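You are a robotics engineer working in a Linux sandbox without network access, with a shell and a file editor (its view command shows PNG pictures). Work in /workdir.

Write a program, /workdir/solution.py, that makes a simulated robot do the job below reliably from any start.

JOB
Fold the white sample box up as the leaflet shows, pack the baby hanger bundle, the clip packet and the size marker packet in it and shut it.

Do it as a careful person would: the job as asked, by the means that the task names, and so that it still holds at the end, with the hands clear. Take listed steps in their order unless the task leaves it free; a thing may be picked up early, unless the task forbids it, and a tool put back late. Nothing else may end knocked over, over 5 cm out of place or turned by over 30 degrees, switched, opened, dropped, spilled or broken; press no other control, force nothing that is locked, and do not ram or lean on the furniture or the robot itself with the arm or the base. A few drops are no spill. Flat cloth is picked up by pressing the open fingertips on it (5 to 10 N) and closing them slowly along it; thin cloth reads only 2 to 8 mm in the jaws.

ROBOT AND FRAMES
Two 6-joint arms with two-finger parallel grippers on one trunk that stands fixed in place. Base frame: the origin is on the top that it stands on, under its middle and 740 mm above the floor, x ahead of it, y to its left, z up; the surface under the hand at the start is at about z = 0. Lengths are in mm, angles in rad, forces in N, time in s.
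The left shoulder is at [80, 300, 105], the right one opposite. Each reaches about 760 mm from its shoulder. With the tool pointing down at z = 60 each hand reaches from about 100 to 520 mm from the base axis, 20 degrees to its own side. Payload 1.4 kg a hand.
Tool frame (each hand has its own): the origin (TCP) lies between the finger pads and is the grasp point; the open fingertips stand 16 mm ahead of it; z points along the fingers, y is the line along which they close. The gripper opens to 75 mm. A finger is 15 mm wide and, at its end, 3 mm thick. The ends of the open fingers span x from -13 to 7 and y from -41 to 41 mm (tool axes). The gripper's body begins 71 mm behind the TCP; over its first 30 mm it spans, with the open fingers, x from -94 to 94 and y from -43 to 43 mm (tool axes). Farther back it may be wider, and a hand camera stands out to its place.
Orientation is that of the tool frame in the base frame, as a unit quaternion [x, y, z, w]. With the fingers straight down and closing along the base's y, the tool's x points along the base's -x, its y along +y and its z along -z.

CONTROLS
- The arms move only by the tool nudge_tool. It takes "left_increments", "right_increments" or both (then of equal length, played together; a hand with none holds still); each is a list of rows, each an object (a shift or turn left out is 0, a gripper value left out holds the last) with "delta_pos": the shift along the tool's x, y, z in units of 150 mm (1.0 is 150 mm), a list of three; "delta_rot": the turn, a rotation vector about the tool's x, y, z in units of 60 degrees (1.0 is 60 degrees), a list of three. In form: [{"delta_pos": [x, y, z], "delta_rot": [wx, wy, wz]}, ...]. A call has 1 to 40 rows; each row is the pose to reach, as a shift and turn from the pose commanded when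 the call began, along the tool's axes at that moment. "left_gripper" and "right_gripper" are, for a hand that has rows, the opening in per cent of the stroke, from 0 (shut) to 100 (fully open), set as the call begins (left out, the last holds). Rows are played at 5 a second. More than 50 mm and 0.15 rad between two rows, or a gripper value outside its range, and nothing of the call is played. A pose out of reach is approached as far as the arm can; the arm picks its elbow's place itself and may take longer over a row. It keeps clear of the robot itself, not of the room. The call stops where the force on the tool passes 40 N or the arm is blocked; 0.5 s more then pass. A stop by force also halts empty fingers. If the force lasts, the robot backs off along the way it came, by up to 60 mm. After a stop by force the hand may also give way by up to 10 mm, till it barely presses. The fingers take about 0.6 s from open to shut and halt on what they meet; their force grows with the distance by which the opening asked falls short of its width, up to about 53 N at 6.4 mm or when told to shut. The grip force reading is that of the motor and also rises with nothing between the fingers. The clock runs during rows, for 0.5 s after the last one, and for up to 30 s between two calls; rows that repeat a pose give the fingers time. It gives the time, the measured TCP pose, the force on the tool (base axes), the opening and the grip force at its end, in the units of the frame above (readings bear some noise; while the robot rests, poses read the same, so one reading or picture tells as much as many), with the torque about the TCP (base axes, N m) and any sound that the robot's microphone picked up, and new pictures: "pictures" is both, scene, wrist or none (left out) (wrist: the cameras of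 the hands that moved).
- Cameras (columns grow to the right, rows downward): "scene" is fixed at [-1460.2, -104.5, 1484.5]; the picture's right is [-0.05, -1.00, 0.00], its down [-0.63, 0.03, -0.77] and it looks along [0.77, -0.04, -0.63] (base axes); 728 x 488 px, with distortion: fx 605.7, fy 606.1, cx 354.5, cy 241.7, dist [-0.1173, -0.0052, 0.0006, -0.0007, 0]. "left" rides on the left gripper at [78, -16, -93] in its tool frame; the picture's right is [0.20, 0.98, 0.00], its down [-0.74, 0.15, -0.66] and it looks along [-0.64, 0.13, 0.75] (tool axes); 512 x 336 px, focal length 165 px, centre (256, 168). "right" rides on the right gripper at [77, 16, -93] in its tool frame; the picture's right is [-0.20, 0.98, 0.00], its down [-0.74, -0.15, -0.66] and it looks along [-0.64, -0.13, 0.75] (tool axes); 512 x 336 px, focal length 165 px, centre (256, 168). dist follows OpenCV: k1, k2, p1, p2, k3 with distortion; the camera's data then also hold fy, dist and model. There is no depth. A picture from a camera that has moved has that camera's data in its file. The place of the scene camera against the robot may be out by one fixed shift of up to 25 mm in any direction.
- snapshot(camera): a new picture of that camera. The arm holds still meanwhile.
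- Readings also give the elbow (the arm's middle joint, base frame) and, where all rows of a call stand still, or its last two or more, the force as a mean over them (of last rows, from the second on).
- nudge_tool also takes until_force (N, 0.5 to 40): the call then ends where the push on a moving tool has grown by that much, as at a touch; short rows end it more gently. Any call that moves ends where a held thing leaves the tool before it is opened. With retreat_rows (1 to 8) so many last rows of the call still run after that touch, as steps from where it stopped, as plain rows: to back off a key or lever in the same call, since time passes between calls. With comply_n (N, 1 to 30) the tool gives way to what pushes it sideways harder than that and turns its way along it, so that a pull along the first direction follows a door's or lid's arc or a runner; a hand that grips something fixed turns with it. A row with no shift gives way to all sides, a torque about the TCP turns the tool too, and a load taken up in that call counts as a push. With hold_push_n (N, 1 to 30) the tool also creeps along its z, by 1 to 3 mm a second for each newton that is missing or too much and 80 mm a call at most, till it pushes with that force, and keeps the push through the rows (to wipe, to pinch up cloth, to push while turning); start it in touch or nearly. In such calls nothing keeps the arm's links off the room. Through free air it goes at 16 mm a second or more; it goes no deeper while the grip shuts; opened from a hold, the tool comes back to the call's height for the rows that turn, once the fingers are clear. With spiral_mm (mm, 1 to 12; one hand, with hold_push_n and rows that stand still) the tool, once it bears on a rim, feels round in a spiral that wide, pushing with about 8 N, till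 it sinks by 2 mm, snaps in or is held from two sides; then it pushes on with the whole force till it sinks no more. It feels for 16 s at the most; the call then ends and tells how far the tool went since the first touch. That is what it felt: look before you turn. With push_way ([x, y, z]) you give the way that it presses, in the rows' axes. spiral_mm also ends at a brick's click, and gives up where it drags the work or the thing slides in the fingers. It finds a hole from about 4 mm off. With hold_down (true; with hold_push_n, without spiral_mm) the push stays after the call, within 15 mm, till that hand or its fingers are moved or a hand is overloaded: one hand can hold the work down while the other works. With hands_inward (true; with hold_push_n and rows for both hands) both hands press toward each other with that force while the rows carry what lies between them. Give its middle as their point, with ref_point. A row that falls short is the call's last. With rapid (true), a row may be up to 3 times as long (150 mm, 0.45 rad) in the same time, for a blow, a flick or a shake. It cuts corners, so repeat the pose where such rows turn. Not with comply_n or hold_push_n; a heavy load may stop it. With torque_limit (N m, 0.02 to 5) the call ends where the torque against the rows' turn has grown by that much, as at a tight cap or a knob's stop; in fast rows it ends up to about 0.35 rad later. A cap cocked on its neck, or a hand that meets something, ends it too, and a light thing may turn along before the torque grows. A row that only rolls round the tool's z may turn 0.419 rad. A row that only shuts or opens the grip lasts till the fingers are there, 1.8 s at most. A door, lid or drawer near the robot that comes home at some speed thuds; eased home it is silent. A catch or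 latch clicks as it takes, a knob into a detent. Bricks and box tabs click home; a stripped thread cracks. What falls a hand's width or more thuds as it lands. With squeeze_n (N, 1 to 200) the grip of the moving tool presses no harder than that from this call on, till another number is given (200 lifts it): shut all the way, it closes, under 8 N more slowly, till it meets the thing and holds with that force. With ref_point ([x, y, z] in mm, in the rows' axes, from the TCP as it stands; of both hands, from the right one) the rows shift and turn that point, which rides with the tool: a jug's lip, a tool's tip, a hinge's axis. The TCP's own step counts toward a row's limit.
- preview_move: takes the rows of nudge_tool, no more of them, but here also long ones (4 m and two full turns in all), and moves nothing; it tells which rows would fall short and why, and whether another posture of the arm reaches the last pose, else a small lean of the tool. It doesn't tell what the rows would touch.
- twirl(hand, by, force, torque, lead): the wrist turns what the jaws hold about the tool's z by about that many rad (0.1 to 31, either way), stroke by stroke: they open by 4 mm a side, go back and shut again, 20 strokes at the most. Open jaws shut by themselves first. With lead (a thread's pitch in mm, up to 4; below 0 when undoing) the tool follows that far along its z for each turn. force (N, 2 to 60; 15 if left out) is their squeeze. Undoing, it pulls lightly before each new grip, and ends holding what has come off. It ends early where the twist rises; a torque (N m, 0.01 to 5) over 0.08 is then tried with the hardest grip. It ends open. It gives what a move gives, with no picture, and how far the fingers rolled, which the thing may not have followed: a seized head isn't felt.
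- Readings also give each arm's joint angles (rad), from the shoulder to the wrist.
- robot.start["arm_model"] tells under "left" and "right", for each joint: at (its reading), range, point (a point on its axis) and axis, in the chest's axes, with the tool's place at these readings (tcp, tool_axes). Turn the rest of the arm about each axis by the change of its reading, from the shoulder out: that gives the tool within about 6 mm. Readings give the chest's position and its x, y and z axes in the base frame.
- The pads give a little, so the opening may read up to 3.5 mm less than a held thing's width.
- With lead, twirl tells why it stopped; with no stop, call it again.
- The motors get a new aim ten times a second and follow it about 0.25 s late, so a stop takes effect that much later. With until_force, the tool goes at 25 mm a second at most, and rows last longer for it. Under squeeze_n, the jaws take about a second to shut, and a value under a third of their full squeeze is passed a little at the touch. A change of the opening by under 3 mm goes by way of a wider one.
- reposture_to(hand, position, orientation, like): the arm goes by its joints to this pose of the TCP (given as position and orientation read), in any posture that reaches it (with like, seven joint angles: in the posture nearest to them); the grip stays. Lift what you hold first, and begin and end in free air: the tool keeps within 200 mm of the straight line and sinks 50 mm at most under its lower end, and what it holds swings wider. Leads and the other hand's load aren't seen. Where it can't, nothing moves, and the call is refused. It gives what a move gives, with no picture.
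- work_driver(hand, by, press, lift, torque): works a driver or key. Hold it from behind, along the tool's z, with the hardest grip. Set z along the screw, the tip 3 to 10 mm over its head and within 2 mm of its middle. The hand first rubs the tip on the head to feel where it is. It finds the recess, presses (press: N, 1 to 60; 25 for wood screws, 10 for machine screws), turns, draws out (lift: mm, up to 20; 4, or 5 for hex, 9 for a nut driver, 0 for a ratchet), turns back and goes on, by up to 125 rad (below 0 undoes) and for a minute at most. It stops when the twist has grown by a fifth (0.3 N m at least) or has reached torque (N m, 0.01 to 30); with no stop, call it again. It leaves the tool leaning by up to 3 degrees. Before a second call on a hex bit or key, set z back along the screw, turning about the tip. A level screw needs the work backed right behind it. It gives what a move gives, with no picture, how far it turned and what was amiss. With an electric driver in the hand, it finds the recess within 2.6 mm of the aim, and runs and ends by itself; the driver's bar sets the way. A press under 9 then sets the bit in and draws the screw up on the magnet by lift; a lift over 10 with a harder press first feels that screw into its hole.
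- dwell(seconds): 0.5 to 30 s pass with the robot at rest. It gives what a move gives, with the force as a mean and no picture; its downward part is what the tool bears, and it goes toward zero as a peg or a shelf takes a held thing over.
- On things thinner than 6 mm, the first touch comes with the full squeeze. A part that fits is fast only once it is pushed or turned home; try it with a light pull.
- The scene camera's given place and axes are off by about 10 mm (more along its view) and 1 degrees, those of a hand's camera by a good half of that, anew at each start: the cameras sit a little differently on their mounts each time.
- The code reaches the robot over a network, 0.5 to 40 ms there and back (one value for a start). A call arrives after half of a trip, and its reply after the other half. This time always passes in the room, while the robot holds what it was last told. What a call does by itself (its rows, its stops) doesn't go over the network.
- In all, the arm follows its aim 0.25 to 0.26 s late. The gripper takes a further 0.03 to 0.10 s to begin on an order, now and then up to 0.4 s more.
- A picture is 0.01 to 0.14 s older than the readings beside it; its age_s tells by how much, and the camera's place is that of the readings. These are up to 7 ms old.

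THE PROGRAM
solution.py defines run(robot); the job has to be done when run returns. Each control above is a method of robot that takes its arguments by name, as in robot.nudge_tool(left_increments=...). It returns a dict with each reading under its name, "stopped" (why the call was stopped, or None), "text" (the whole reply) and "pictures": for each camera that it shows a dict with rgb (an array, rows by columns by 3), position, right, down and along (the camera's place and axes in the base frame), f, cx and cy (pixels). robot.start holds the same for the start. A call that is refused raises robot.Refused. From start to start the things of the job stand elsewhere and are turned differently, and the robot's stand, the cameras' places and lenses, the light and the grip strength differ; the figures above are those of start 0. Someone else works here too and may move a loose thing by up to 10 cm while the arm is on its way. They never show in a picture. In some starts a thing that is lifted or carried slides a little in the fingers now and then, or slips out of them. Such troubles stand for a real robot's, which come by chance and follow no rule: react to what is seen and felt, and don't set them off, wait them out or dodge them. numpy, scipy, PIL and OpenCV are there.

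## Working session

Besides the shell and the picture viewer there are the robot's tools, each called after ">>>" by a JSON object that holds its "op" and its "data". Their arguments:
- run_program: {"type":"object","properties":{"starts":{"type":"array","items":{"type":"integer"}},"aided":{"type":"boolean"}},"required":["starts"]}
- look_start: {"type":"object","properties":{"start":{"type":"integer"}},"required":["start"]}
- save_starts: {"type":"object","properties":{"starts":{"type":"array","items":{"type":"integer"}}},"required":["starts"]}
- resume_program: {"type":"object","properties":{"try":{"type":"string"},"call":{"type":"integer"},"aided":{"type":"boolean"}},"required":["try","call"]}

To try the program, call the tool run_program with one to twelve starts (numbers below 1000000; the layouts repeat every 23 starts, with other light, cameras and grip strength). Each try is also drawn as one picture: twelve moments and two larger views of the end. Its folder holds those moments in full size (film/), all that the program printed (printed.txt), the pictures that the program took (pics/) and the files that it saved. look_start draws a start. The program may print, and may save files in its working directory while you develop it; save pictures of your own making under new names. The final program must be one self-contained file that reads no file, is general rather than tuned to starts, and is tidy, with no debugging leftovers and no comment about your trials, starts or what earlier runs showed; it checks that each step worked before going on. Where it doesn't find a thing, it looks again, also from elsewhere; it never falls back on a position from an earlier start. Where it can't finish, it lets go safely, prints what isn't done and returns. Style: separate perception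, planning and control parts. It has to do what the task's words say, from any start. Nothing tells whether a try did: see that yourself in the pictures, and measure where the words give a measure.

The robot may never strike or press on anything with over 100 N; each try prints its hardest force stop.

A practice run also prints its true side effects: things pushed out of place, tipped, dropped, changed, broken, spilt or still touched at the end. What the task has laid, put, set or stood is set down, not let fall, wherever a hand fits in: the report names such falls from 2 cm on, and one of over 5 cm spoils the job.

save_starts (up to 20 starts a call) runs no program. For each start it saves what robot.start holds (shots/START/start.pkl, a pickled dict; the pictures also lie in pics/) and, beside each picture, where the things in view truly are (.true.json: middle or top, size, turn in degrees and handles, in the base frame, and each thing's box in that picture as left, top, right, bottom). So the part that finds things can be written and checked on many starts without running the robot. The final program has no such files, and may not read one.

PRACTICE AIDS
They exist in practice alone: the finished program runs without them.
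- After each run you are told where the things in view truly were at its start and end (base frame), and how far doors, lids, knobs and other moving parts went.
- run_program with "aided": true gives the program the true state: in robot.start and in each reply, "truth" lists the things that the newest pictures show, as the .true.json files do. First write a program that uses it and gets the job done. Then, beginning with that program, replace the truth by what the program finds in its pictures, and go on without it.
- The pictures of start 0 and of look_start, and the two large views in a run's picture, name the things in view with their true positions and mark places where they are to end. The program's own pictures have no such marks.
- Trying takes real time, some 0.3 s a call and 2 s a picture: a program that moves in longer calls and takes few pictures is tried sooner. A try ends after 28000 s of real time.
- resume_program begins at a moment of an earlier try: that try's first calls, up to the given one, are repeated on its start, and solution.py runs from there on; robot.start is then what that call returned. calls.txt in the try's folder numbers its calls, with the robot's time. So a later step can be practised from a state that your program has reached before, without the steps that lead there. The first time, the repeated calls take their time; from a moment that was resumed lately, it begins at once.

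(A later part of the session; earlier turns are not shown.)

```bash
cd /workdir; awk '$1>=95 && $1<=230' runs/057_start2/full.txt | cut -c1-190 | head -170
```

```text
95   r:travel:1605 tip[11 -267 82] e[-1 1 2]1d F[-2 8 -3] g67.5 
96    check size marker packet (644 29 -90) err(3.1 -1.6 0.0)
97   r:transfer:2024 tip[12 -262 6] e[-1 1 4]1d F[1 0 2] g67.5 
98   r:transfer:2025 tip[12 -262 6] e[-1 1 3]0d F[0 2 3] g38.7 
99   r:transfer:2032 tip[13 -263 72] e[0 -1 -8]0d F[0 -1 -3] g38.7 
100   r:travel:1605 tip[400 8 80] e[0 2 0]0d F[-5 1 -2] g38.7 
101   r:transfer:2038 tip[398 9 7] e[-2 2 5]1d F[0 0 5] g38.7 
102   r:transfer:2039 tip[401 7 5] e[1 1 2]0d F[-1 0 2] g51.8 
103   r:transfer:2040 tip[403 7 74] e[3 0 -6]1d F[0 -1 -3] g51.8 
104   r:transfer:2041 tip[400 7 75] e[0 1 -5]1d F[0 0 -3] g74.6 
105    check size marker packet (226 247 -30) err(3.8 -2.8 -0.0)
105  > rest left
106   l:travel:1605 tip[697 118 128] e[1 -1 4]1d F[0 -1 0] g75.0 
106 == 2 fold the sides up t223
106    choice 0.2 Style(along=0, lean=0, flip=1)
106    choice 0.2 Style(along=0, lean=0, flip=0)
106  > stroke left side 60
106    choice 0.2 Style(along=0, lean=0, flip=1)
107   r:travel:1605 tip[-149 -76 21] e[-2 2 -2]1d F[-2 -5 0] g70.7 
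108    read [108] agree 0.76/60 doubt x0.3 y1.3 w0.3 err(-0.4 -6.1 -0.3)  cpu0.9
108 trying again, as the box is not where it was
108  > back_off left
108  > back_off right
109   r:back_off:1797 tip[-149 -76 21] e[-1 2 -2]1d F[0 0 -1] g74.6 
110   r:back_off:1799 tip[-151 -80 91] e[-1 -2 -3]0d F[0 0 -3] g74.6 
111    read [111] agree 0.78/73 doubt x0.9 y1.3 w0.4 ls5.1 err(0.5 -3.1 -0.3)  cpu2.0
112   r:travel:1605 tip[-93 -45 65] e[-1 0 -1]1d F[-3 -4 1] g74.6 
113    read [111, 113] agree 0.87/153 doubt x0.4 y0.9 w0.2 ls1.2 err(1.2 -3.9 -0.8) ls0+5 cpu3.5
114   r:travel:1605 tip[-95 29 69] e[2 1 -1]0d F[-3 -2 -1] g74.6 
115    read [111, 113, 115] agree 0.73/248 doubt x0.4 y0.5 w0.1 ls1.1 err(0.8 -2.7 -0.6) ls0+4 cpu5.9
115  > stroke left side 60
115    choice 0.2 Style(along=0, lean=0, flip=1)
116   r:travel:1605 tip[-143 -3 26] e[0 -2 -1]0d F[1 3 -1] g71.0 
117    read [117] agree 0.94/79 doubt x0.6 y1.8 w0.3 err(0.0 1.1 0.3) ls0+3 cpu0.1
118   r:stroke:1830 tip[-141 2 3] e[2 2 2]1d F[0 -1 6] g70.5 
119   r:stroke:1834 tip[-143 3 1] e[0 3 0]2d F[4 -2 26] g70.1 
120   r:stroke:1841 tip[-139 2 1] e[-2 3 0]1d F[-1 -1 21] g62.2 (417 -102 74)
121   r:stroke:1844 tip[-137 4 11] e[-1 3 -3]0d F[-4 0 15] g49.4 (416 -102 75) ls=4
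122   r:stroke:1847 tip[-119 2 5] e[8 3 -14]3d F[1 0 17] g10.4 (417 -103 74)
123   r:stroke:1852 tip[-114 1 4] e[-8 1 1]2d F[2 2 8] g0.2 (419 -104 74)
124   r:stroke:1854 tip[-103 1 7] e[7 3 3]2d F[5 3 2] g23.9 (421 -109 73)
125   r:stroke:1855 tip[-107 -3 80] e[-2 -1 0]1d F[-1 2 -3] g24.1 (422 -110 73)
126    read [126] agree 0.94/83 doubt x0.6 y1.6 w0.3 ls2.9 err(-0.3 2.8 -0.4)  cpu0.7
127   r:travel:1605 tip[-26 -15 62] e[-1 2 0]1d F[0 -3 0] g24.1 
128    read [126, 128] agree 0.78/240 doubt x0.4 y0.3 w0.1 ls1.1 err(-1.4 7.9 0.2)  cpu1.5
128 BAD look err(-1.4 7.9 0.2) 
128  > stroke left side 60
128    choice 0.3 Style(along=-28, lean=0, flip=1)
129   r:travel:1605 tip[-144 -28 27] e[0 0 -1]0d F[3 3 -1] g70.2 
130    read [130] agree 0.94/76 doubt x0.5 y1.7 w0.3 err(-0.3 -3.8 -0.6)  cpu0.1
131   r:stroke:1830 tip[-141 -24 3] e[3 4 2]1d F[0 0 6] g70.2 
132   r:stroke:1834 tip[-142 -24 1] e[2 4 0]1d F[5 -1 25] g69.7 
133   r:stroke:1834 tip[-142 -24 1] e[2 4 0]1d F[1 -2 23] g69.8 
134   r:stroke:1841 tip[-138 -26 2] e[0 3 0]1d F[-2 -2 21] g63.4 (422 -111 73)
135   r:stroke:1844 tip[-136 -25 12] e[0 3 -1]1d F[-3 0 20] g58.4 (422 -110 73) ls=28
136   r:stroke:1847 tip[-140 -23 14] e[0 0 0]0d F[0 0 1] g55.9 (421 -109 74) ls=21
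136 trying again, as a move was stopped: stopped in row 1 (right hand): the force on the tool passed its limit at 40 N (the readings are from after the stop); the commanded pose is now the m
136  > back_off left
136  > back_off right
137   r:back_off:1797 tip[-147 -24 18] e[-5 -1 4]2d F[-1 1 3] g74.7 (421 -108 74) ls=9
138   r:back_off:1799 tip[-129 -25 81] e[-3 -2 0]0d F[-1 0 -2] g74.6 (420 -107 74)
139    read [139] agree 0.95/64 doubt x1.4 y2.5 w0.4 ls3.5 err(-1.0 0.1 -0.5)  cpu0.5
140   r:travel:1605 tip[-25 -19 62] e[1 1 0]1d F[0 -3 1] g74.6 
141    read [139, 141] agree 0.83/238 doubt x0.3 y0.4 w0.1 ls1.1 err(-1.0 7.3 -0.4) ls9-3 rbe0+3 cpu1.3
141 BAD look err(-1.0 7.3 -0.4) ls9-3 rbe0+3
141  > stroke left side 60
141    choice 0.3 Style(along=-28, lean=0, flip=1)
142   r:travel:1605 tip[-142 -28 31] e[3 0 -3]1d F[3 3 -1] g74.6 
143    read [143] agree 0.95/81 doubt x0.3 y1.7 w0.3 err(-0.8 -3.9 -1.3)  cpu0.1
144   r:stroke:1830 tip[-142 -26 3] e[4 2 0]1d F[0 -1 5] g74.6 
145   r:stroke:1834 tip[-142 -26 1] e[4 2 -2]1d F[-1 -2 25] g74.5 
146   r:stroke:1841 tip[-136 -27 2] e[2 1 -1]1d F[-4 -2 22] g65.6 
147   r:stroke:1844 tip[-137 -27 12] e[1 1 -1]1d F[-3 -2 21] g56.1 (419 -105 74) ls=30
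148   r:stroke:1847 tip[-134 -26 18] e[2 2 -3]2d F[-2 0 25] g54.4 (419 -104 74) ls=49
149   r:stroke:1847 tip[-126 -26 25] e[2 2 -2]1d F[-5 1 23] g53.4  ls=70
151   r:stroke:1854 tip[-132 -27 42] e[0 1 3]1d F[1 0 -4] g74.8 (418 -104 74) ls=37
152   r:stroke:1855 tip[-150 -29 77] e[-4 -1 -3]1d F[2 3 -1] g74.8 
153    read [153] agree 0.85/72 doubt x1.8 y1.9 w0.3 ls5.8 err(9.1 -7.3 0.2) ls37-9 cpu0.5
154   r:travel:1605 tip[-56 -17 57] e[2 0 -2]1d F[-2 -4 2] g74.8 
155    read [153, 155] agree 0.71/156 doubt x0.6 y1.0 w0.2 ls1.2 err(-1.0 1.2 -0.6) ls37+11 rbe0-3 cpu1.4
156   r:travel:1605 tip[-75 -28 51] e[2 2 -3]1d F[4 2 -1] g74.8 
157    read [153, 155, 157] agree 0.67/292 doubt x0.4 y0.9 w0.1 ls1.1 err(-1.2 -2.9 -0.6) ls37+11 cpu1.8
158   r:travel:1605 tip[-103 26 54] e[2 1 -2]0d F[-2 0 0] g74.8 
159    read [153, 155, 157, 159] agree 0.54/402 doubt x0.3 y0.5 w0.1 ls1.5 err(-1.6 -3.3 -0.7)  cpu7.0
160   r:travel:1605 tip[-165 -27 115] e[0 0 -3]1d F[3 1 0] g74.8 
161    read [153, 155, 157, 159, 161] agree 0.61/571 doubt x0.3 y0.6 w0.1 ls0.8 err(-0.9 -2.0 -0.6) ls37+5 cpu3.8
161  > stroke left side 55
161    choice 0.3 Style(along=-28, lean=0, flip=1)
162   r:travel:1605 tip[-140 -29 61] e[1 0 -3]1d F[2 4 -1] g64.1 
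163    read [163] agree 0.92/76 doubt x1.8 y1.6 w0.3 err(-3.0 1.3 0.2) ls37+6 cpu0.1
164   r:stroke:1830 tip[-137 -25 3] e[4 3 0]1d F[0 -1 5] g64.1 
165   r:stroke:1834 tip[-137 -25 1] e[4 4 -2]1d F[-2 -1 26] g63.9 
166   r:stroke:1841 tip[-126 -25 2] e[2 3 -1]1d F[-2 -1 22] g42.0  ls=52
167   r:stroke:1847 tip[-116 -25 5] e[15 4 -5]5d F[1 -2 21] g23.2  ls=88
168   r:stroke:1847 tip[-110 -22 3] e[11 4 -7]4d F[3 1 25] g2.5 (418 -104 75) ls=127 lbe=-6
169   r:stroke:1852 tip[-113 -24 7] e[-4 2 4]2d F[1 3 10] g2.7 (422 -105 74) ls=79 lbe=-1
170   r:stroke:1854 tip[-111 -25 5] e[9 1 1]2d F[4 3 2] g26.6  ls=64
171   r:stroke:1855 tip[-122 -23 77] e[1 -1 -3]1d F[-1 1 -2] g26.5 (420 -97 75)
172    read [172] agree 0.86/70 doubt x1.2 y1.9 w0.5 ls1.7 err(-0.4 1.6 -0.8) ls63+3 cpu0.6
173   r:travel:1605 tip[-38 29 71] e[2 0 -1]1d F[-3 -3 0] g26.5 
174    read [172, 174] agree 0.86/188 doubt x0.3 y0.9 w0.1 ls0.7 err(0.9 0.1 -1.0)  cpu1.2
175   r:travel:1605 tip[-27 -22 75] e[1 2 -2]1d F[-1 -1 2] g26.5 
176    read [172, 174, 176] agree 0.58/308 doubt x0.4 y0.9 w0.1 ls0.8 err(0.9 0.2 -1.0)  cpu4.6
177   r:travel:1605 tip[-46 38 64] e[2 1 -2]1d F[1 -3 0] g26.5 
178    read [172, 174, 176, 178] agree 0.56/480 doubt x0.4 y0.6 w0.1 ls0.7 err(-0.1 7.9 -0.6)  cpu8.8
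179   r:travel:1605 tip[7 17 72] e[1 0 -1]0d F[-1 -3 2] g26.5 
180    read [172, 174, 176, 178, 180] agree 0.56/565 doubt x0.4 y0.6 w0.1 ls0.7 err(-1.4 7.6 -0.9) ls63+3 lbe-1-3 cpu9.5
180 BAD look err(-1.4 7.6 -0.9) ls63+3 lbe-1-3
180  > stroke right side 60
180    choice 0.2 Style(along=0, lean=0, flip=0)
181   r:travel:1605 tip[147 0 23] e[4 0 0]1d F[-3 3 0] g70.8 
182    read [182] agree 0.94/85 doubt x0.3 y4.0 w0.2 err(-3.3 1.8 -0.8) ls63-7 cpu0.1
183   r:stroke:1830 tip[146 1 3] e[2 1 1]0d F[0 -1 2] g70.8 
184   r:stroke:1834 tip[148 0 0] e[4 0 -1]1d F[-1 -2 24] g70.4 
185   r:stroke:1841 tip[139 -1 0] e[2 0 -1]1d F[2 0 19] g54.1 (419 -96 75)
186   r:stroke:1844 tip[136 -1 11] e[1 -1 -2]1d F[2 -2 19] g53.9  rs=22
187   r:stroke:1847 tip[123 0 11] e[-5 0 -9]2d F[0 -1 18] g30.5 (419 -95 75) rs=6
188   r:stroke:1847 tip[110 0 2] e[-4 0 -14]3d F[3 2 14] g0.1 (418 -94 75)
189   r:stroke:1852 tip[111 -1 3] e[5 -1 0]2d F[-2 2 4] g0.1 
190   r:stroke:1854 tip[99 0 7] e[-2 2 3]1d F[-4 2 0] g24.0 (411 -82 76)
191   r:stroke:1855 tip[99 -4 81] e[2 -1 1]1d F[0 1 -3] g23.7 
192    read [192] agree 0.94/93 doubt x1.1 y3.7 w0.5 rs3.3 err(1.5 4.9 -0.9) rs6-12 cpu0.6
193   r:travel:1605 tip[-11 -91 64] e[-1 1 -1]1d F[3 4 0] g23.7 
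194    read [192, 194] agree 0.73/248 doubt x0.4 y0.4 w0.2 rs1.1 err(-2.3 -0.4 -1.6) ls63+10 rs6+5 cpu1.6
194 BAD look err(-2.3 -0.4 -1.6) ls63+10 rs6+5
194  > stroke right side 60
194    choice 0.2 Style(along=0, lean=0, flip=0)
195   r:travel:1605 tip[147 1 33] e[1 0 1]0d F[-1 -1 2] g75.0 
196    read [196] agree 0.94/85 doubt x0.4 y4.1 w0.2 err(-2.6 0.1 -0.6) ls63-12 cpu0.1
197   r:stroke:1830 tip[146 1 5] e[0 1 2]0d F[-1 -2 3] g75.0 
198   r:stroke:1834 tip[149 -1 1] e[2 -1 -2]1d F[0 -1 21] g74.9 
199   r:stroke:1841 tip[138 -2 2] e[0 -1 -2]1d F[2 -2 20] g55.0 (410 -81 76)
200   r:stroke:1844 tip[135 -2 11] e[0 -1 -2]1d F[4 -2 17] g54.7  rs=26
201   r:stroke:1847 tip[130 0 18] e[-1 0 -4]1d F[1 1 24] g54.2  rs=46
202   r:stroke:1847 tip[123 -1 25] e[-1 -1 -2]1d F[2 1 22] g53.8  rs=66
204   r:stroke:1854 tip[131 1 43] e[3 -1 4]1d F[-2 1 -3] g74.7 (412 -82 75) rs=34
205   r:stroke:1855 tip[148 1 81] e[5 -2 1]3d F[-3 3 -2] g74.7 
206    read [206] agree 0.84/101 doubt x1.4 y3.2 w0.4 rs4.5 err(-14.7 -3.8 -0.6) rs34-14 cpu0.7
207   r:travel:1605 tip[8 -24 74] e[0 3 -2]1d F[0 1 1] g74.7 
208    read [206, 208] agree 0.62/274 doubt x0.5 y0.7 w0.1 rs0.9 err(1.0 -0.8 -0.4) rs34+15 rlw0+4 cpu1.6
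209   r:travel:1605 tip[7 -34 70] e[2 1 -1]0d F[-3 -3 0] g74.7 
210    read [206, 208, 210] agree 0.65/401 doubt x0.4 y0.6 w0.1 rs0.8 err(-1.5 -0.9 -0.7) rs34+11 rlw0+6 rfe0-3 rbe0-3 cpu2.1
210 BAD look err(-1.5 -0.9 -0.7) rs34+11 rlw0+6 rfe0-3 rbe0-3
210  > stroke right side 55
210    choice 0.2 Style(along=0, lean=0, flip=0)
211   r:travel:1605 tip[145 1 61] e[2 1 3]1d F[-1 0 2] g68.8 
212    read [212] agree 0.85/90 doubt x2.5 y7.4 w0.3 err(3.3 0.8 0.3) ls63-4 rs34+11 cpu0.2
213   r:stroke:1830 tip[143 2 5] e[1 2 2]0d F[0 0 2] g68.8 
214   r:stroke:1834 tip[143 0 1] e[1 0 -2]0d F[0 -1 23] g68.7 (411 -82 75) rs=32
215   r:stroke:1841 tip[132 -3 2] e[4 -1 -1]2d F[3 -1 19] g47.9 (411 -82 76) rs=35
216   r:stroke:1847 tip[123 -2 6] e[-9 0 -5]3d F[-1 -1 19] g31.6 (412 -81 76) rs=73
217   r:stroke:1847 tip[112 -1 5] e[-8 0 -8]4d F[-1 0 24] g15.1 (411 -80 76) rs=110
218   r:stroke:1847 tip[112 0 7] e[-2 1 -2]3d F[6 1 29] g17.9 (412 -81 76) rs=121
220   r:stroke:1854 tip[122 -2 27] e[2 0 3]1d F[-3 -1 -2] g42.1 (412 -81 76) t1 rs=94
221   r:stroke:1855 tip[129 -2 80] e[5 -1 0]3d F[-2 3 -1] g41.6 (412 -81 76) rs=68
222    read [222] agree 0.81/103 doubt x1.1 y3.7 w0.6 rs1.3 err(-13.5 -1.9 -1.1) rs68-5 rfe0-3 cpu0.7
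223   r:travel:1605 tip[35 26 69] e[1 1 0]1d F[-1 -4 0] g41.6 
224    read [222, 224] agree 0.56/265 doubt x1.2 y0.6 w0.2 rs1.6 err(-3.3 2.0 -1.8)  cpu4.4
225   r:travel:1605 tip[18 -3 59] e[2 -1 -2]1d F[0 4 -2] g41.6 
226    read [222, 224, 226] agree 0.60/369 doubt x0.4 y0.6 w0.1 rs0.6 err(-0.9 1.6 -1.4) ls63-3 lbe-1-4 rs68+3 cpu2.5
227   r:travel:1605 tip[-17 -61 78] e[1 0 -2]1d F[0 4 -3] g41.6 
228    read [222, 224, 226, 228] agree 0.59/479 doubt x0.4 y0.5 w0.1 rs0.6 err(-0.8 1.6 -1.4) ls63-3 lbe-1-4 rs68+3 cpu7.6
229   r:travel:1605 tip[55 17 147] e[0 1 2]1d F[1 -1 2] g41.6 
230    read [222, 224, 226, 228, 230] agree 0.62/647 doubt x0.3 y0.5 w0.1 rs0.5 err(-0.8 1.6 -1.4) ls63+5 lbe-1-7 rs68+4 cpu3.4
230  > bend_side left side
230    choice 0.3 Style(along=-55, lean=15, flip=1)
```

```bash
cd /workdir; awk '$1>=230 && $1<=490' runs/057_start2/full.txt | grep -v ' read \|travel\|BAD' | cut -c1-150 | head -190
```

```text
230  > bend_side left side
230    choice 0.3 Style(along=-55, lean=15, flip=1)
233   r:take_panel:1864 tip[-119 -49 28] e[3 1 -2]1d F[-1 0 2] g38.6 
234   r:pinch:1790 tip[-121 -52 28] e[5 -1 -2]2d F[-2 1 6] g2.0 (411 -76 75) ls=69
235   r:bend_side:1878 tip[-93 -49 17] e[5 -5 0]2d F[-6 0 7] g2.7 (412 -70 77) ls=146 lfe=-13 lbe=-26
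237   r:bend_side:1881 tip[-114 -51 29] e[-4 -1 -2]2d F[2 2 1] g1.9 (419 -81 73) ls=86 lbe=-15
238   r:leave_panel:1870 tip[-113 -50 28] e[2 1 -3]1d F[2 4 -2] g24.3 (415 -78 74) ls=85
239   r:leave_panel:1871 tip[-120 -55 86] e[-1 -4 -2]1d F[1 -2 -3] g24.3 
248  > bend_side right side
248    choice 0.2 Style(along=28, lean=-15, flip=0)
251   r:take_panel:1864 tip[119 -24 30] e[-1 4 0]1d F[2 0 2] g40.2 
252   r:pinch:1790 tip[117 -27 30] e[-4 1 0]1d F[2 0 4] g2.1  rs=71
253   r:bend_side:1878 tip[85 -25 21] e[-1 -5 3]2d F[4 3 11] g4.4 (422 -74 74) rs=143 rfe=-10 rbe=-10
255   r:bend_side:1881 tip[110 -26 32] e[7 0 1]3d F[-2 3 -1] g2.3 (413 -66 75) rs=88 rfe=-15 rbe=-16
256   r:leave_panel:1870 tip[107 -27 32] e[2 1 1]1d F[-2 3 -2] g24.1 (413 -70 75)
257   r:leave_panel:1871 tip[112 -32 89] e[2 -4 2]1d F[-1 0 -2] g24.1 
266 == 3 crease the inner wall t647
266  > slide (497 -85 47)
269   r:take_wall:1977 tip[-111 2 34] e[3 2 -2]1d F[-1 0 1] g36.3 
270   r:pinch:1790 tip[-113 0 33] e[3 0 -3]1d F[-2 0 4] g2.1 (412 -69 75)
271   r:slide:1991 tip[-118 -1 34] e[4 -1 -1]1d F[1 6 -1] g2.1 (495 -77 48) ls=84 rs=87
272   r:leave_wall:1981 tip[-116 0 34] e[4 -1 -1]2d F[0 0 0] g28.3 (495 -78 48)
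273   r:leave_wall:1982 tip[-124 -2 84] e[2 -2 -3]1d F[1 0 -2] g28.3 
276  > stroke inner wall 60
276    choice 0.2 Style(along=-30, lean=0, flip=0)
279   r:stroke:1830 tip[28 -188 5] e[2 2 4]0d F[-1 -1 5] g68.2 
280   r:stroke:1834 tip[27 -188 1] e[0 2 0]0d F[-3 8 23] g67.1 
281   r:stroke:1834 tip[27 -188 2] e[0 2 0]0d F[-1 -4 21] g68.2 
282   r:stroke:1841 tip[27 -183 2] e[0 2 0]0d F[-1 -3 22] g57.9 
283   r:stroke:1844 tip[27 -176 9] e[0 7 -3]1d F[-2 -3 20] g57.4  wt=9 iw=14
284   r:stroke:1847 tip[27 -175 19] e[1 5 -3]1d F[-1 -3 14] g52.1  iw=32
285   r:stroke:1847 tip[27 -167 24] e[1 4 -2]1d F[-3 4 16] g52.1  wt=6 iw=56
287   r:stroke:1854 tip[25 -176 40] e[-1 2 1]0d F[1 1 -3] g74.8 (493 -78 48) wt=-1 iw=27
288   r:stroke:1855 tip[29 -204 79] e[3 -12 1]3d F[0 6 -2] g74.8 
297  > stroke inner wall 60
297    choice 0.2 Style(along=-30, lean=0, flip=0)
300   r:stroke:1830 tip[32 -186 13] e[2 3 10]1d F[0 0 1] g70.7 
301   r:stroke:1834 tip[29 -185 3] e[-1 4 0]2d F[0 1 22] g70.7  wt=1
302   r:stroke:1841 tip[30 -174 4] e[-1 0 1]2d F[1 -4 20] g51.0 (493 -79 48) wt=5 iw=38
303   r:stroke:1847 tip[29 -160 6] e[-2 19 -6]3d F[0 -1 16] g26.6  wt=11 iw=74
304   r:stroke:1847 tip[28 -151 3] e[-2 15 -9]3d F[0 -2 10] g2.5 (493 -78 48) wt=7 iw=120
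305   r:stroke:1852 tip[26 -158 9] e[0 -6 6]3d F[-1 6 4] g2.3 (497 -77 49) wt=1 iw=79
306   r:stroke:1854 tip[28 -163 15] e[2 0 12]2d F[-1 9 -1] g26.4  iw=60
307   r:stroke:1855 tip[28 -163 81] e[2 4 3]1d F[1 -7 3] g26.4 (488 -77 49)
316  > stroke inner wall 60
316    choice 0.3 Style(along=-30, lean=10, flip=1)
319   r:stroke:1830 tip[24 -178 12] e[1 4 9]1d F[0 0 2] g52.3 
320   r:stroke:1834 tip[24 -179 5] e[1 3 2]1d F[1 -1 23] g52.3 (487 -78 49)
321   r:stroke:1841 tip[26 -168 6] e[3 0 3]2d F[1 -3 19] g33.3 (488 -77 49) iw=62
322   r:stroke:1847 tip[23 -154 5] e[1 19 -4]3d F[2 -1 17] g11.4  wt=6 iw=95
323   r:stroke:1852 tip[24 -160 8] e[1 -3 6]2d F[0 6 3] g2.7  wt=1 iw=79
324   r:stroke:1854 tip[25 -168 16] e[2 1 12]2d F[-2 9 -1] g26.5  iw=60
325   r:stroke:1855 tip[24 -167 81] e[0 3 3]1d F[1 -7 3] g26.5 (481 -79 49)
334 == 4 fold the front ears in t834
343  > pin
343    choice 0.1 ((50, 240), 15)
345   l:pin:1815 tip[48 240 9] e[-4 1 6]1d F[-1 0 3] g0.2 
346   l:pin:1816 tip[53 245 -3] e[2 7 -6]2d F[-1 -2 26] g0.2 
346  > bend_ear right front ear
346    choice 4.5 EarWay(lean=90, flip=0, askew=24, end=80)
349   r:bend_ear:1900 tip[117 -115 37] e[2 6 9]1d F[0 0 2] g63.5 
350   r:bend_ear:1901 tip[102 -116 35] e[3 4 7]1d F[3 -5 3] g2.4 (481 -76 49) bw=-2 l=1 rs=90 rfe=11
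351   r:bend_ear:1902 tip[84 -93 34] e[8 2 6]3d F[2 -6 2] g2.4  bw=0 l=0 rs=92 rfe=81
352   r:bend_ear:1906 tip[91 -107 35] e[6 6 7]1d F[-2 5 0] g2.4  rfe=43
353   r:bend_ear:1907 tip[90 -108 37] e[5 6 9]1d F[-2 7 -1] g20.4  rs=88 rfe=40
354   r:bend_ear:1908 tip[92 -112 77] e[6 2 3]2d F[1 0 -2] g20.4 
363  > pin
363  > bend_ear right front ear
363    choice 1.5 EarWay(lean=60, flip=1, askew=24, end=150.0)
365 trying again, as the box is not where it was
365  > back_off right
366   r:back_off:1797 tip[81 -124 81] e[2 5 9]1d F[-1 5 -1] g74.9 
367   r:back_off:1799 tip[77 -128 91] e[2 3 10]2d F[-2 7 -2] g74.9 
376  > pin
376  > bend_ear right front ear
376    choice 1.1 EarWay(lean=60, flip=1, askew=24, end=150.0)
379   r:bend_ear:1900 tip[75 -122 37] e[0 4 9]1d F[0 -1 2] g63.6 
380   r:bend_ear:1901 tip[67 -108 31] e[1 1 2]1d F[2 -5 0] g2.1  bw=-2 l=2 rfe=68
381   r:bend_ear:1902 tip[87 -50 31] e[0 2 2]3d F[2 -3 -3] g2.1 (481 -76 49) t1 bw=-3 l=4 rfe=151
383   r:bend_ear:1906 tip[63 -94 32] e[1 3 4]1d F[0 5 -2] g2.1  rfe=85
384   r:bend_ear:1907 tip[61 -93 34] e[-1 3 6]1d F[-1 6 0] g20.0 (481 -76 49) bw=-1 l=1
385   r:bend_ear:1908 tip[65 -100 82] e[2 -3 7]2d F[0 1 -2] g20.0 
394  > pin
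394  > bend_ear left front ear
394    choice 1.4 EarWay(lean=90, flip=1, askew=0, end=110)
397   r:bend_ear:1900 tip[-124 -116 35] e[0 3 8]1d F[-1 1 2] g40.2 
398   r:bend_ear:1901 tip[-124 -119 34] e[0 0 7]1d F[-1 2 3] g2.2  lfe=-14
399   r:bend_ear:1902 tip[-88 -77 36] e[1 2 5]0d F[2 -3 2] g2.2  ls=85 lfe=112
400   r:bend_ear:1906 tip[-90 -104 37] e[0 2 7]2d F[1 5 -2] g2.2  lfe=61
401   r:bend_ear:1907 tip[-90 -104 38] e[1 1 7]2d F[0 -1 0] g20.3  lfe=56
402   r:bend_ear:1908 tip[-94 -108 81] e[2 -3 5]2d F[1 -1 -2] g20.3 
411  > pin
411  > bend_ear left front ear
411    choice 0.2 EarWay(lean=90, flip=0, askew=12, end=150.0)
414   r:bend_ear:1900 tip[-76 -113 36] e[-1 3 6]1d F[-2 -1 3] g51.7 
415   r:bend_ear:1901 tip[-71 -104 33] e[0 2 2]1d F[-2 -4 0] g2.1  lfe=70
416   r:bend_ear:1902 tip[-92 -49 31] e[1 1 2]3d F[1 -6 0] g2.3  bw=-2 l=2 lfe=148
418   r:bend_ear:1906 tip[-68 -91 36] e[0 4 5]2d F[-2 6 -2] g2.1 (481 -76 49) t1 lfe=86
419   r:bend_ear:1907 tip[-69 -92 36] e[-1 3 5]1d F[0 0 0] g20.3 (481 -76 49) lfe=84
420   r:bend_ear:1908 tip[-70 -98 83] e[2 -2 6]2d F[1 1 -3] g20.3 
429 == 5 fold the front wall up t1137
429  > pin
429  > break_front
429    choice 0.3 Style(along=15, lean=0, flip=1)
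432   r:break_front:1916 tip[-21 -132 15] e[-2 6 4]1d F[0 -8 1] g74.7  wt=2 iw=74 bw=-1
433   r:break_front:1917 tip[-21 -121 7] e[-3 5 4]1d F[1 -7 0] g74.8  iw=83 l=1
434   r:break_front:1918 tip[-20 -123 3] e[-2 3 0]1d F[-1 -2 17] g74.8 
435   r:break_front:1920 tip[-20 -122 3] e[-2 2 0]1d F[0 -3 20] g72.5  wt=4 iw=87
436   r:break_front:1922 tip[-21 -121 12] e[-3 7 -3]1d F[0 -3 20] g65.1  fw=19
437   r:break_front:1922 tip[-21 -116 18] e[-3 4 -4]1d F[-1 -5 13] g62.5  fw=34 wt=7
438   r:break_front:1922 tip[-21 -114 28] e[-3 0 1]1d F[-2 -11 8] g52.5  fw=49
440   r:break_front:1924 tip[-20 -140 39] e[-2 -43 33]12d F[-4 -5 4] g2.4  fw=36 wt=5 iw=84
441   r:break_front:1925 tip[-18 -114 21] e[0 -18 17]5d F[-2 -1 0] g75.1  fw=31 wt=4 iw=82
442   r:break_front:1926 tip[-15 -158 112] e[4 -3 12]3d F[-2 6 -1] g75.1  fw=27 wt=1 iw=60
451  > pin
451  > raise_front
451    choice 0.1 Style(along=15, lean=0, flip=1)
454   r:raise_front:1934 tip[-16 -146 61] e[1 3 8]1d F[0 0 2] g60.1 
455   r:pinch:1790 tip[-15 -148 60] e[2 1 7]1d F[0 0 2] g2.0  iw=67
456   r:raise_front:1937 tip[-14 -138 73] e[3 -1 7]1d F[1 -5 2] g2.0 (481 -76 49) t2 fw=33 bw=2
457   r:raise_front:1937 tip[-15 -127 79] e[2 -4 4]2d F[2 -5 2] g2.0  fw=42 iw=69
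458   r:raise_front:1937 tip[-15 -111 86] e[2 -4 6]2d F[3 -6 2] g2.0  fw=55 iw=65
459   r:raise_front:1937 tip[-16 -87 84] e[0 3 1]1d F[4 -5 2] g2.0 (481 -76 49) fw=78 iw=54 bw=-0 lfe=88 rfe=88
460   r:raise_front:1937 tip[-16 -69 83] e[1 3 1]1d F[5 -6 2] g2.0  fw=90 iw=50 lfe=90 rfe=90
461   r:raise_front:1938 tip[-15 -70 83] e[1 3 2]1d F[1 -3 1] g2.0 
463   r:raise_front:1940 tip[-16 -125 78] e[1 1 5]1d F[-1 4 -2] g2.0  fw=49 iw=62 lfe=86 rfe=88
464   r:raise_front:1941 tip[-17 -123 78] e[0 3 5]1d F[-2 6 -2] g24.0  iw=61
465   r:raise_front:1942 tip[-16 -111 128] e[0 -2 10]3d F[-1 0 -2] g24.0 
474 == 6 roll the inner wall over t1249
474  > pin
474  > roll_inner_wall
474    choice 0.0 Style(along=0, lean=0, flip=0)
477   r:roll_inner_wall:1952 tip[-5 -147 76] e[-1 -2 5]2d F[0 -6 1] g50.0  fw=55 iw=63
478   r:roll_inner_wall:1952 tip[-3 -135 76] e[1 -3 3]2d F[0 -7 3] g50.0  fw=63 iw=67
479   r:roll_inner_wall:1952 tip[-3 -122 75] e[1 -2 2]1d F[-1 -7 2] g49.8  fw=74 iw=71
480   r:roll_inner_wall:1952 tip[-2 -107 71] e[1 0 1]1d F[-1 -7 3] g50.1  fw=85 wt=4 iw=78 lfe=89 rfe=89
481   r:roll_inner_wall:1952 tip[-3 -99 69] e[1 -4 3]2d F[0 -6 4] g49.6  fw=90 iw=80 lfe=90 rfe=90
482   r:roll_inner_wall:1952 tip[-3 -99 68] e[1 -7 3]2d F[-1 -8 4] g49.4  wt=5 iw=83
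483   r:roll_inner_wall:1952 tip[-2 -80 58] e[1 9 0]1d F[0 -4 3] g50.0  wt=7 iw=97
484   r:roll_inner_wall:1952 tip[-3 -78 51] e[1 10 2]1d F[0 -3 4] g50.3  iw=104
485   r:roll_inner_wall:1954 tip[-3 -78 49] e[0 0 1]1d F[0 -5 4] g31.3  fw=88 wt=8 iw=116
486   r:roll_inner_wall:1954 tip[-3 -79 46] e[0 0 0]0d F[-1 0 1] g29.1  fw=90 iw=122
486 trying again, as a move was stopped: stopped in row 4 (right hand): the held thing left the tool; the commanded pose is now the measured one
486  > back_off right
487   r:back_off:1797 tip[-3 -79 46] e[0 -1 0]0d F[0 0 2] g51.4  fw=87 wt=6 iw=115 lfe=89
488   r:back_off:1799 tip[-2 -83 111] e[1 -2 -5]0d F[1 1 -2] g51.4  fw=51 wt=1 iw=68 lfe=86 rfe=88
```

```bash
cd /workdir; awk '$1>=335 && $1<=432' runs/057_start2/full.txt | grep 'travel\|:1900\|:1908' | cut -c1-80 | head -60; echo; awk '$1>=440' runs/057_start8/full.txt | grep -v ' read \|travel\|BAD' | cut -c1-150 | head -110
```

```text
336   r:travel:1605 tip[-2 -55 79] e[0 4 4]1d F[-1 4 -2] g26.5 
338   r:travel:1605 tip[11 -41 75] e[0 2 4]2d F[1 0 3] g26.5 
340   r:travel:1605 tip[-15 29 131] e[0 4 5]2d F[1 -1 2] g26.5 
342   r:travel:1605 tip[23 43 73] e[-1 3 1]1d F[-2 -2 2] g26.5 
344   l:travel:1605 tip[49 240 37] e[-2 2 4]0d F[3 5 -2] g0.2 
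347   r:travel:1605 tip[117 -116 82] e[2 5 10]2d F[-4 6 -2] g63.5 
349   r:bend_ear:1900 tip[117 -115 37] e[2 6 9]1d F[0 0 2] g63.5 
354   r:bend_ear:1908 tip[92 -112 77] e[6 2 3]2d F[1 0 -2] g20.4 
356   r:travel:1605 tip[29 -36 63] e[-2 2 4]1d F[0 -1 2] g20.4 
358   r:travel:1605 tip[66 -61 191] e[0 6 8]2d F[-1 -2 3] g20.4 
360   r:travel:1605 tip[59 -30 79] e[-1 2 3]1d F[2 -1 2] g20.4 
362   r:travel:1605 tip[-7 -30 130] e[0 3 5]1d F[2 5 -3] g20.4 
364   r:travel:1605 tip[82 -124 81] e[2 5 9]1d F[-2 8 -3] g63.9 
369   r:travel:1605 tip[12 -11 94] e[-1 3 3]1d F[-1 -5 1] g74.9 
371   r:travel:1605 tip[10 69 99] e[-2 3 2]1d F[2 -4 1] g74.9 
373   r:travel:1605 tip[-11 -71 73] e[-2 3 3]1d F[-1 0 2] g74.9 
375   r:travel:1605 tip[-11 -18 128] e[-1 3 3]1d F[0 4 -2] g74.9 
377   r:travel:1605 tip[76 -121 79] e[0 5 7]1d F[-1 6 -2] g63.6 
379   r:bend_ear:1900 tip[75 -122 37] e[0 4 9]1d F[0 -1 2] g63.6 
385   r:bend_ear:1908 tip[65 -100 82] e[2 -3 7]2d F[0 1 -2] g20.0 
387   r:travel:1605 tip[3 -21 83] e[-1 4 5]1d F[0 0 2] g20.0 
389   r:travel:1605 tip[9 -55 68] e[-1 4 3]1d F[-1 -4 0] g20.0 
391   r:travel:1605 tip[9 -58 133] e[-1 3 6]2d F[-1 -2 1] g20.0 
393   r:travel:1605 tip[69 16 163] e[-2 4 2]1d F[-2 3 -3] g20.0 
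395   r:travel:1605 tip[-130 -119 79] e[-1 0 8]1d F[2 6 -2] g40.2 
397   r:bend_ear:1900 tip[-124 -116 35] e[0 3 8]1d F[-1 1 2] g40.2 
402   r:bend_ear:1908 tip[-94 -108 81] e[2 -3 5]2d F[1 -1 -2] g20.3 
404   r:travel:1605 tip[10 -15 71] e[-2 2 5]1d F[-2 -4 2] g20.3 
406   r:travel:1605 tip[-49 -33 58] e[-2 2 4]1d F[2 4 0] g20.3 
408   r:travel:1605 tip[-57 -2 111] e[-1 2 5]1d F[-1 -3 2] g20.3 
410   r:travel:1605 tip[-17 -60 90] e[0 2 5]1d F[-1 -1 3] g20.3 
412   r:travel:1605 tip[-78 -113 81] e[1 3 6]1d F[1 6 -2] g51.7 
414   r:bend_ear:1900 tip[-76 -113 36] e[-1 3 6]1d F[-2 -1 3] g51.7 
420   r:bend_ear:1908 tip[-70 -98 83] e[2 -2 6]2d F[1 1 -3] g20.3 
422   r:travel:1605 tip[-68 -8 79] e[0 1 5]1d F[1 -4 1] g20.3 
424   r:travel:1605 tip[-66 -3 83] e[-1 2 2]1d F[0 0 2] g20.3 
426   r:travel:1605 tip[-22 -28 142] e[-1 2 4]1d F[1 1 -2] g20.3 
428   r:travel:1605 tip[-44 0 78] e[-2 2 4]2d F[0 -3 2] g20.3 
430   r:travel:1605 tip[-18 -160 81] e[0 3 7]1d F[-2 7 -2] g74.6 

444  > pin
444    choice 0.1 ((50, 240), 25)
446   l:pin:1815 tip[51 246 5] e[1 3 2]0d F[0 0 3] g0.2 
447   l:pin:1816 tip[50 249 -1] e[0 6 -4]1d F[2 4 19] g0.2 
447  > bend_ear right front ear
447    choice 2.9 EarWay(lean=105, flip=0, askew=0, end=80)
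450   r:bend_ear:1900 tip[123 -111 24] e[-1 2 -3]1d F[5 -8 1] g40.4 
451   r:bend_ear:1901 tip[123 -112 25] e[-1 2 -2]1d F[3 -5 0] g2.0  rfe=-18
452   r:bend_ear:1902 tip[84 -85 28] e[-1 5 -2]1d F[3 -3 -1] g1.9  fw=0 bw=-2 l=2 rs=84 rfe=80
453   r:bend_ear:1906 tip[96 -105 28] e[0 3 -1]1d F[1 -4 -1] g1.9  rfe=40
454   r:bend_ear:1907 tip[97 -105 27] e[1 3 -2]1d F[1 0 -2] g20.1  rfe=39
455   r:bend_ear:1908 tip[104 -115 92] e[5 -6 17]4d F[-5 6 -1] g20.1  bw=-1 l=0 rfe=33
464  > pin
464  > bend_ear right front ear
464    choice 1000.0 EarWay(lean=90, flip=1, askew=0, end=150.0)
464 trying again, as the right hand cannot reach where it is needed
464  > back_off right
473  > pin
473  > bend_ear right front ear
473    choice 1000.0 EarWay(lean=90, flip=1, askew=0, end=150.0)
473 trying again, as the right hand cannot reach where it is needed
473  > back_off right
474   r:back_off:1797 tip[28 -24 92] e[0 -1 6]1d F[-2 4 -1] g42.3 
475   r:back_off:1799 tip[20 1 156] e[1 -1 8]2d F[-1 0 -2] g42.3 
484  > pin
484  > bend_ear right front ear
484    choice 1000.0 EarWay(lean=90, flip=1, askew=0, end=150.0)
484 trying again, as the right hand cannot reach where it is needed
484  > back_off right
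485   r:back_off:1797 tip[56 8 91] e[0 0 4]1d F[1 -3 1] g64.1 
486   r:back_off:1799 tip[44 21 159] e[3 -3 7]2d F[1 0 -3] g64.1 
495  > pin
495  > bend_ear right front ear
495    choice 11.6 EarWay(lean=90, flip=1, askew=0, end=150.0)
498   r:bend_ear:1900 tip[89 -116 28] e[0 4 -3]1d F[6 -8 1] g40.0 
499   r:bend_ear:1901 tip[90 -118 29] e[1 2 -2]1d F[6 -6 2] g2.4  bw=-2 l=2 rs=83
500   r:bend_ear:1902 tip[88 -48 32] e[-9 -7 1]13d F[2 -8 1] g3.1 (546 -57 48) bw=-0 l=0 rs=78 rfe=134
502   r:bend_ear:1906 tip[73 -84 40] e[-1 4 7]1d F[-6 9 -4] g2.1 (546 -57 48) t1 bw=-3 l=4 rs=80 rfe=83
503   r:bend_ear:1907 tip[75 -86 42] e[2 1 9]1d F[-3 6 -1] g20.0 (546 -57 48) bw=-1 l=0 rfe=78
504   r:bend_ear:1908 tip[86 -96 88] e[7 -8 9]4d F[-7 7 -3] g20.0 
511  > pin
511  > bend_ear left front ear
511    choice 1.9 EarWay(lean=90, flip=1, askew=0, end=110)
514   r:bend_ear:1900 tip[-120 -114 20] e[0 3 -7]1d F[-1 -7 1] g40.2 
515   r:bend_ear:1901 tip[-117 -117 20] e[1 1 -8]1d F[-1 -5 -1] g2.3 (546 -59 48)
516   r:bend_ear:1902 tip[-80 -69 24] e[4 9 -7]3d F[2 -1 0] g2.4 (546 -59 48) t2 fw=2 bw=-7 l=5 ls=82 lfe=109
517   r:bend_ear:1906 tip[-82 -99 27] e[5 5 -4]2d F[0 10 -4] g2.3 (546 -58 48) bw=-5 lfe=59
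518   r:bend_ear:1907 tip[-85 -101 28] e[2 2 -2]1d F[0 5 -1] g20.1  fw=0 bw=-1 l=1 lfe=54
519   r:bend_ear:1908 tip[-91 -106 68] e[1 -3 -8]0d F[1 0 -2] g20.1  lfe=53
528  > pin
528  > bend_ear left front ear
528    choice 0.5 EarWay(lean=90, flip=0, askew=24, end=150.0)
531   r:bend_ear:1900 tip[-80 -114 32] e[-2 2 -1]1d F[-1 0 2] g63.6 
532   r:bend_ear:1901 tip[-66 -92 34] e[4 5 0]1d F[0 -5 3] g2.1 (547 -59 48) t1 bw=-3 l=3 ls=79 lfe=77
533   r:bend_ear:1902 tip[-88 -42 31] e[7 2 1]7d F[2 -2 1] g2.5 (548 -57 48) t3 fw=3 bw=-11 l=8 ls=78 lfe=144
535   r:bend_ear:1906 tip[-64 -84 33] e[6 5 -1]2d F[1 8 -2] g2.4 (550 -57 48) t1 fw=1 bw=-4 l=3 ls=79 lfe=85
536   r:bend_ear:1907 tip[-69 -86 32] e[2 3 -1]1d F[-1 6 -1] g20.0 (550 -57 48) bw=-1 l=1 lfe=84
537   r:bend_ear:1908 tip[-77 -93 71] e[-1 -4 -9]0d F[0 0 -2] g20.0  lfe=82
546 == 5 fold the front wall up t1489
546  > pin
546  > break_front
546    choice 1.0 Style(along=-15, lean=10, flip=0)
549   r:break_front:1916 tip[17 -136 17] e[2 -2 5]1d F[1 -9 5] g75.0  wt=3 iw=60 lfe=100
550   r:break_front:1917 tip[17 -131 17] e[2 -9 14]2d F[1 -8 7] g75.0  iw=65 lfe=109
551   r:break_front:1918 tip[13 -136 6] e[-1 -13 3]5d F[5 -2 22] g75.0 
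552   r:break_front:1920 tip[14 -130 4] e[-1 -9 1]4d F[0 1 22] g49.7  wt=7 iw=78 lfe=97
553   r:break_front:1922 tip[15 -119 13] e[0 -6 2]2d F[2 -5 20] g41.6  fw=14 wt=14 iw=87 bw=-0 ls=92 lfe=129
554   r:break_front:1922 tip[13 -132 27] e[0 0 0]0d F[-1 2 0] g25.2 (546 -58 48) fw=4 wt=8 iw=105 ls=82 lfe=116
554 trying again, as a move was stopped: stopped in row 3 (left hand): the force on the tool passed its limit at 40 N (the readings are from after the
554  > back_off right
555   r:back_off:1797 tip[12 -132 27] e[-1 0 0]1d F[0 0 0] g47.6 (546 -59 48) wt=6 iw=96 lfe=127
556   r:back_off:1799 tip[14 -113 83] e[1 -4 -4]1d F[1 -2 -3] g47.6 (542 -62 47) t12 fw=6 bw=3 l=9 ls=77 lfe=123
565  > pin
566   l:pin:1811 tip[48 240 33] e[-2 -1 -6]0d F[2 2 -3] g0.2 
566    choice 0.1 ((50, 240), 25)
568   l:pin:1815 tip[53 248 3] e[3 8 1]2d F[-1 0 5] g0.2 
569   l:pin:1816 tip[53 254 -3] e[3 13 -5]2d F[-1 -1 22] g0.2 
569  > break_front
569    choice 0.8 Style(along=-15, lean=0, flip=0)
572   r:break_front:1916 tip[18 -127 8] e[3 6 -3]2d F[1 -9 1] g75.0  wt=2 iw=66
573   r:break_front:1917 tip[18 -124 8] e[3 -2 5]1d F[-1 -10 3] g74.9  fw=1 iw=70
574   r:break_front:1918 tip[17 -125 4] e[2 -3 2]1d F[-1 -4 21] g75.0 
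575   r:break_front:1920 tip[17 -119 4] e[2 1 1]1d F[-2 -3 22] g60.6  fw=0 wt=5 iw=86
576   r:break_front:1922 tip[16 -111 11] e[1 7 -2]2d F[-1 -4 21] g60.2  fw=18 wt=6
577   r:break_front:1922 tip[16 -108 21] e[1 6 1]2d F[-3 -2 18] g60.2  fw=33
578   r:break_front:1922 tip[16 -102 27] e[1 7 2]2d F[-3 2 17] g60.2  fw=47
580   r:break_front:1924 tip[15 -117 19] e[0 0 4]1d F[-1 3 7] g56.3  fw=22
581   r:break_front:1925 tip[17 -125 24] e[2 -7 9]2d F[-3 2 2] g74.8  fw=20 wt=2 iw=70
582   r:break_front:1926 tip[19 -157 108] e[4 -6 8]3d F[-2 8 -2] g74.8  fw=19 iw=56
591  > pin
591  > raise_front
591    choice 0.0 Style(along=0, lean=0, flip=0)
594   r:raise_front:1934 tip[2 -148 49] e[2 3 2]1d F[-1 0 1] g60.0 
595   r:pinch:1790 tip[2 -144 47] e[2 5 1]1d F[-1 1 3] g2.0 (543 -68 46) wt=4 iw=71
596   r:raise_front:1937 tip[2 -136 59] e[2 2 -1]1d F[0 -6 1] g2.0  fw=28
597   r:raise_front:1937 tip[1 -126 73] e[1 -2 1]1d F[1 -4 1] g2.0 (543 -68 46) t2 fw=35 bw=2
598   r:raise_front:1937 tip[2 -114 86] e[1 -6 7]1d F[-1 -6 2] g2.0 (543 -68 46) t4 fw=43 iw=72 l=2
599   r:raise_front:1937 tip[1 -98 88] e[1 -8 6]2d F[-3 -7 2] g2.0 (543 -68 46) t3 fw=59 iw=68 rfe=82
600   r:raise_front:1937 tip[1 -70 82] e[1 1 1]1d F[-3 -6 3] g2.0 (543 -68 46) fw=86 wt=2 iw=52 bw=-0 l=0 lfe=89 rfe=89
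601   r:raise_front:1938 tip[1 -70 82] e[1 1 1]1d F[-2 -5 2] g2.0 
603   r:raise_front:1940 tip[0 -123 71] e[0 1 -2]0d F[-1 5 -1] g2.1  fw=43 iw=66 lfe=84 rfe=78
604   r:raise_front:1941 tip[2 -123 73] e[2 1 1]1d F[0 6 -1] g24.0  iw=57
605   r:raise_front:1942 tip[3 -111 120] e[2 -5 4]2d F[-1 0 -1] g24.0 
614 == 6 roll the inner wall over t1694
614  > pin
614  > roll_inner_wall
614    choice 1.4 Style(along=0, lean=10, flip=0)
618   r:roll_inner_wall:1952 tip[5 -152 63] e[4 -1 -7]1d F[1 -9 1] g49.8 (543 -68 46) t1 fw=51 rs=80 rfe=80
619   r:roll_inner_wall:1952 tip[2 -142 75] e[2 -4 1]1d F[1 -9 2] g49.8 (543 -68 46) t3 fw=59 bw=2 rfe=82
620   r:roll_inner_wall:1952 tip[1 -125 78] e[1 -2 3]1d F[1 -9 3] g49.8 (543 -68 46) fw=70 bw=-0 rfe=85
```

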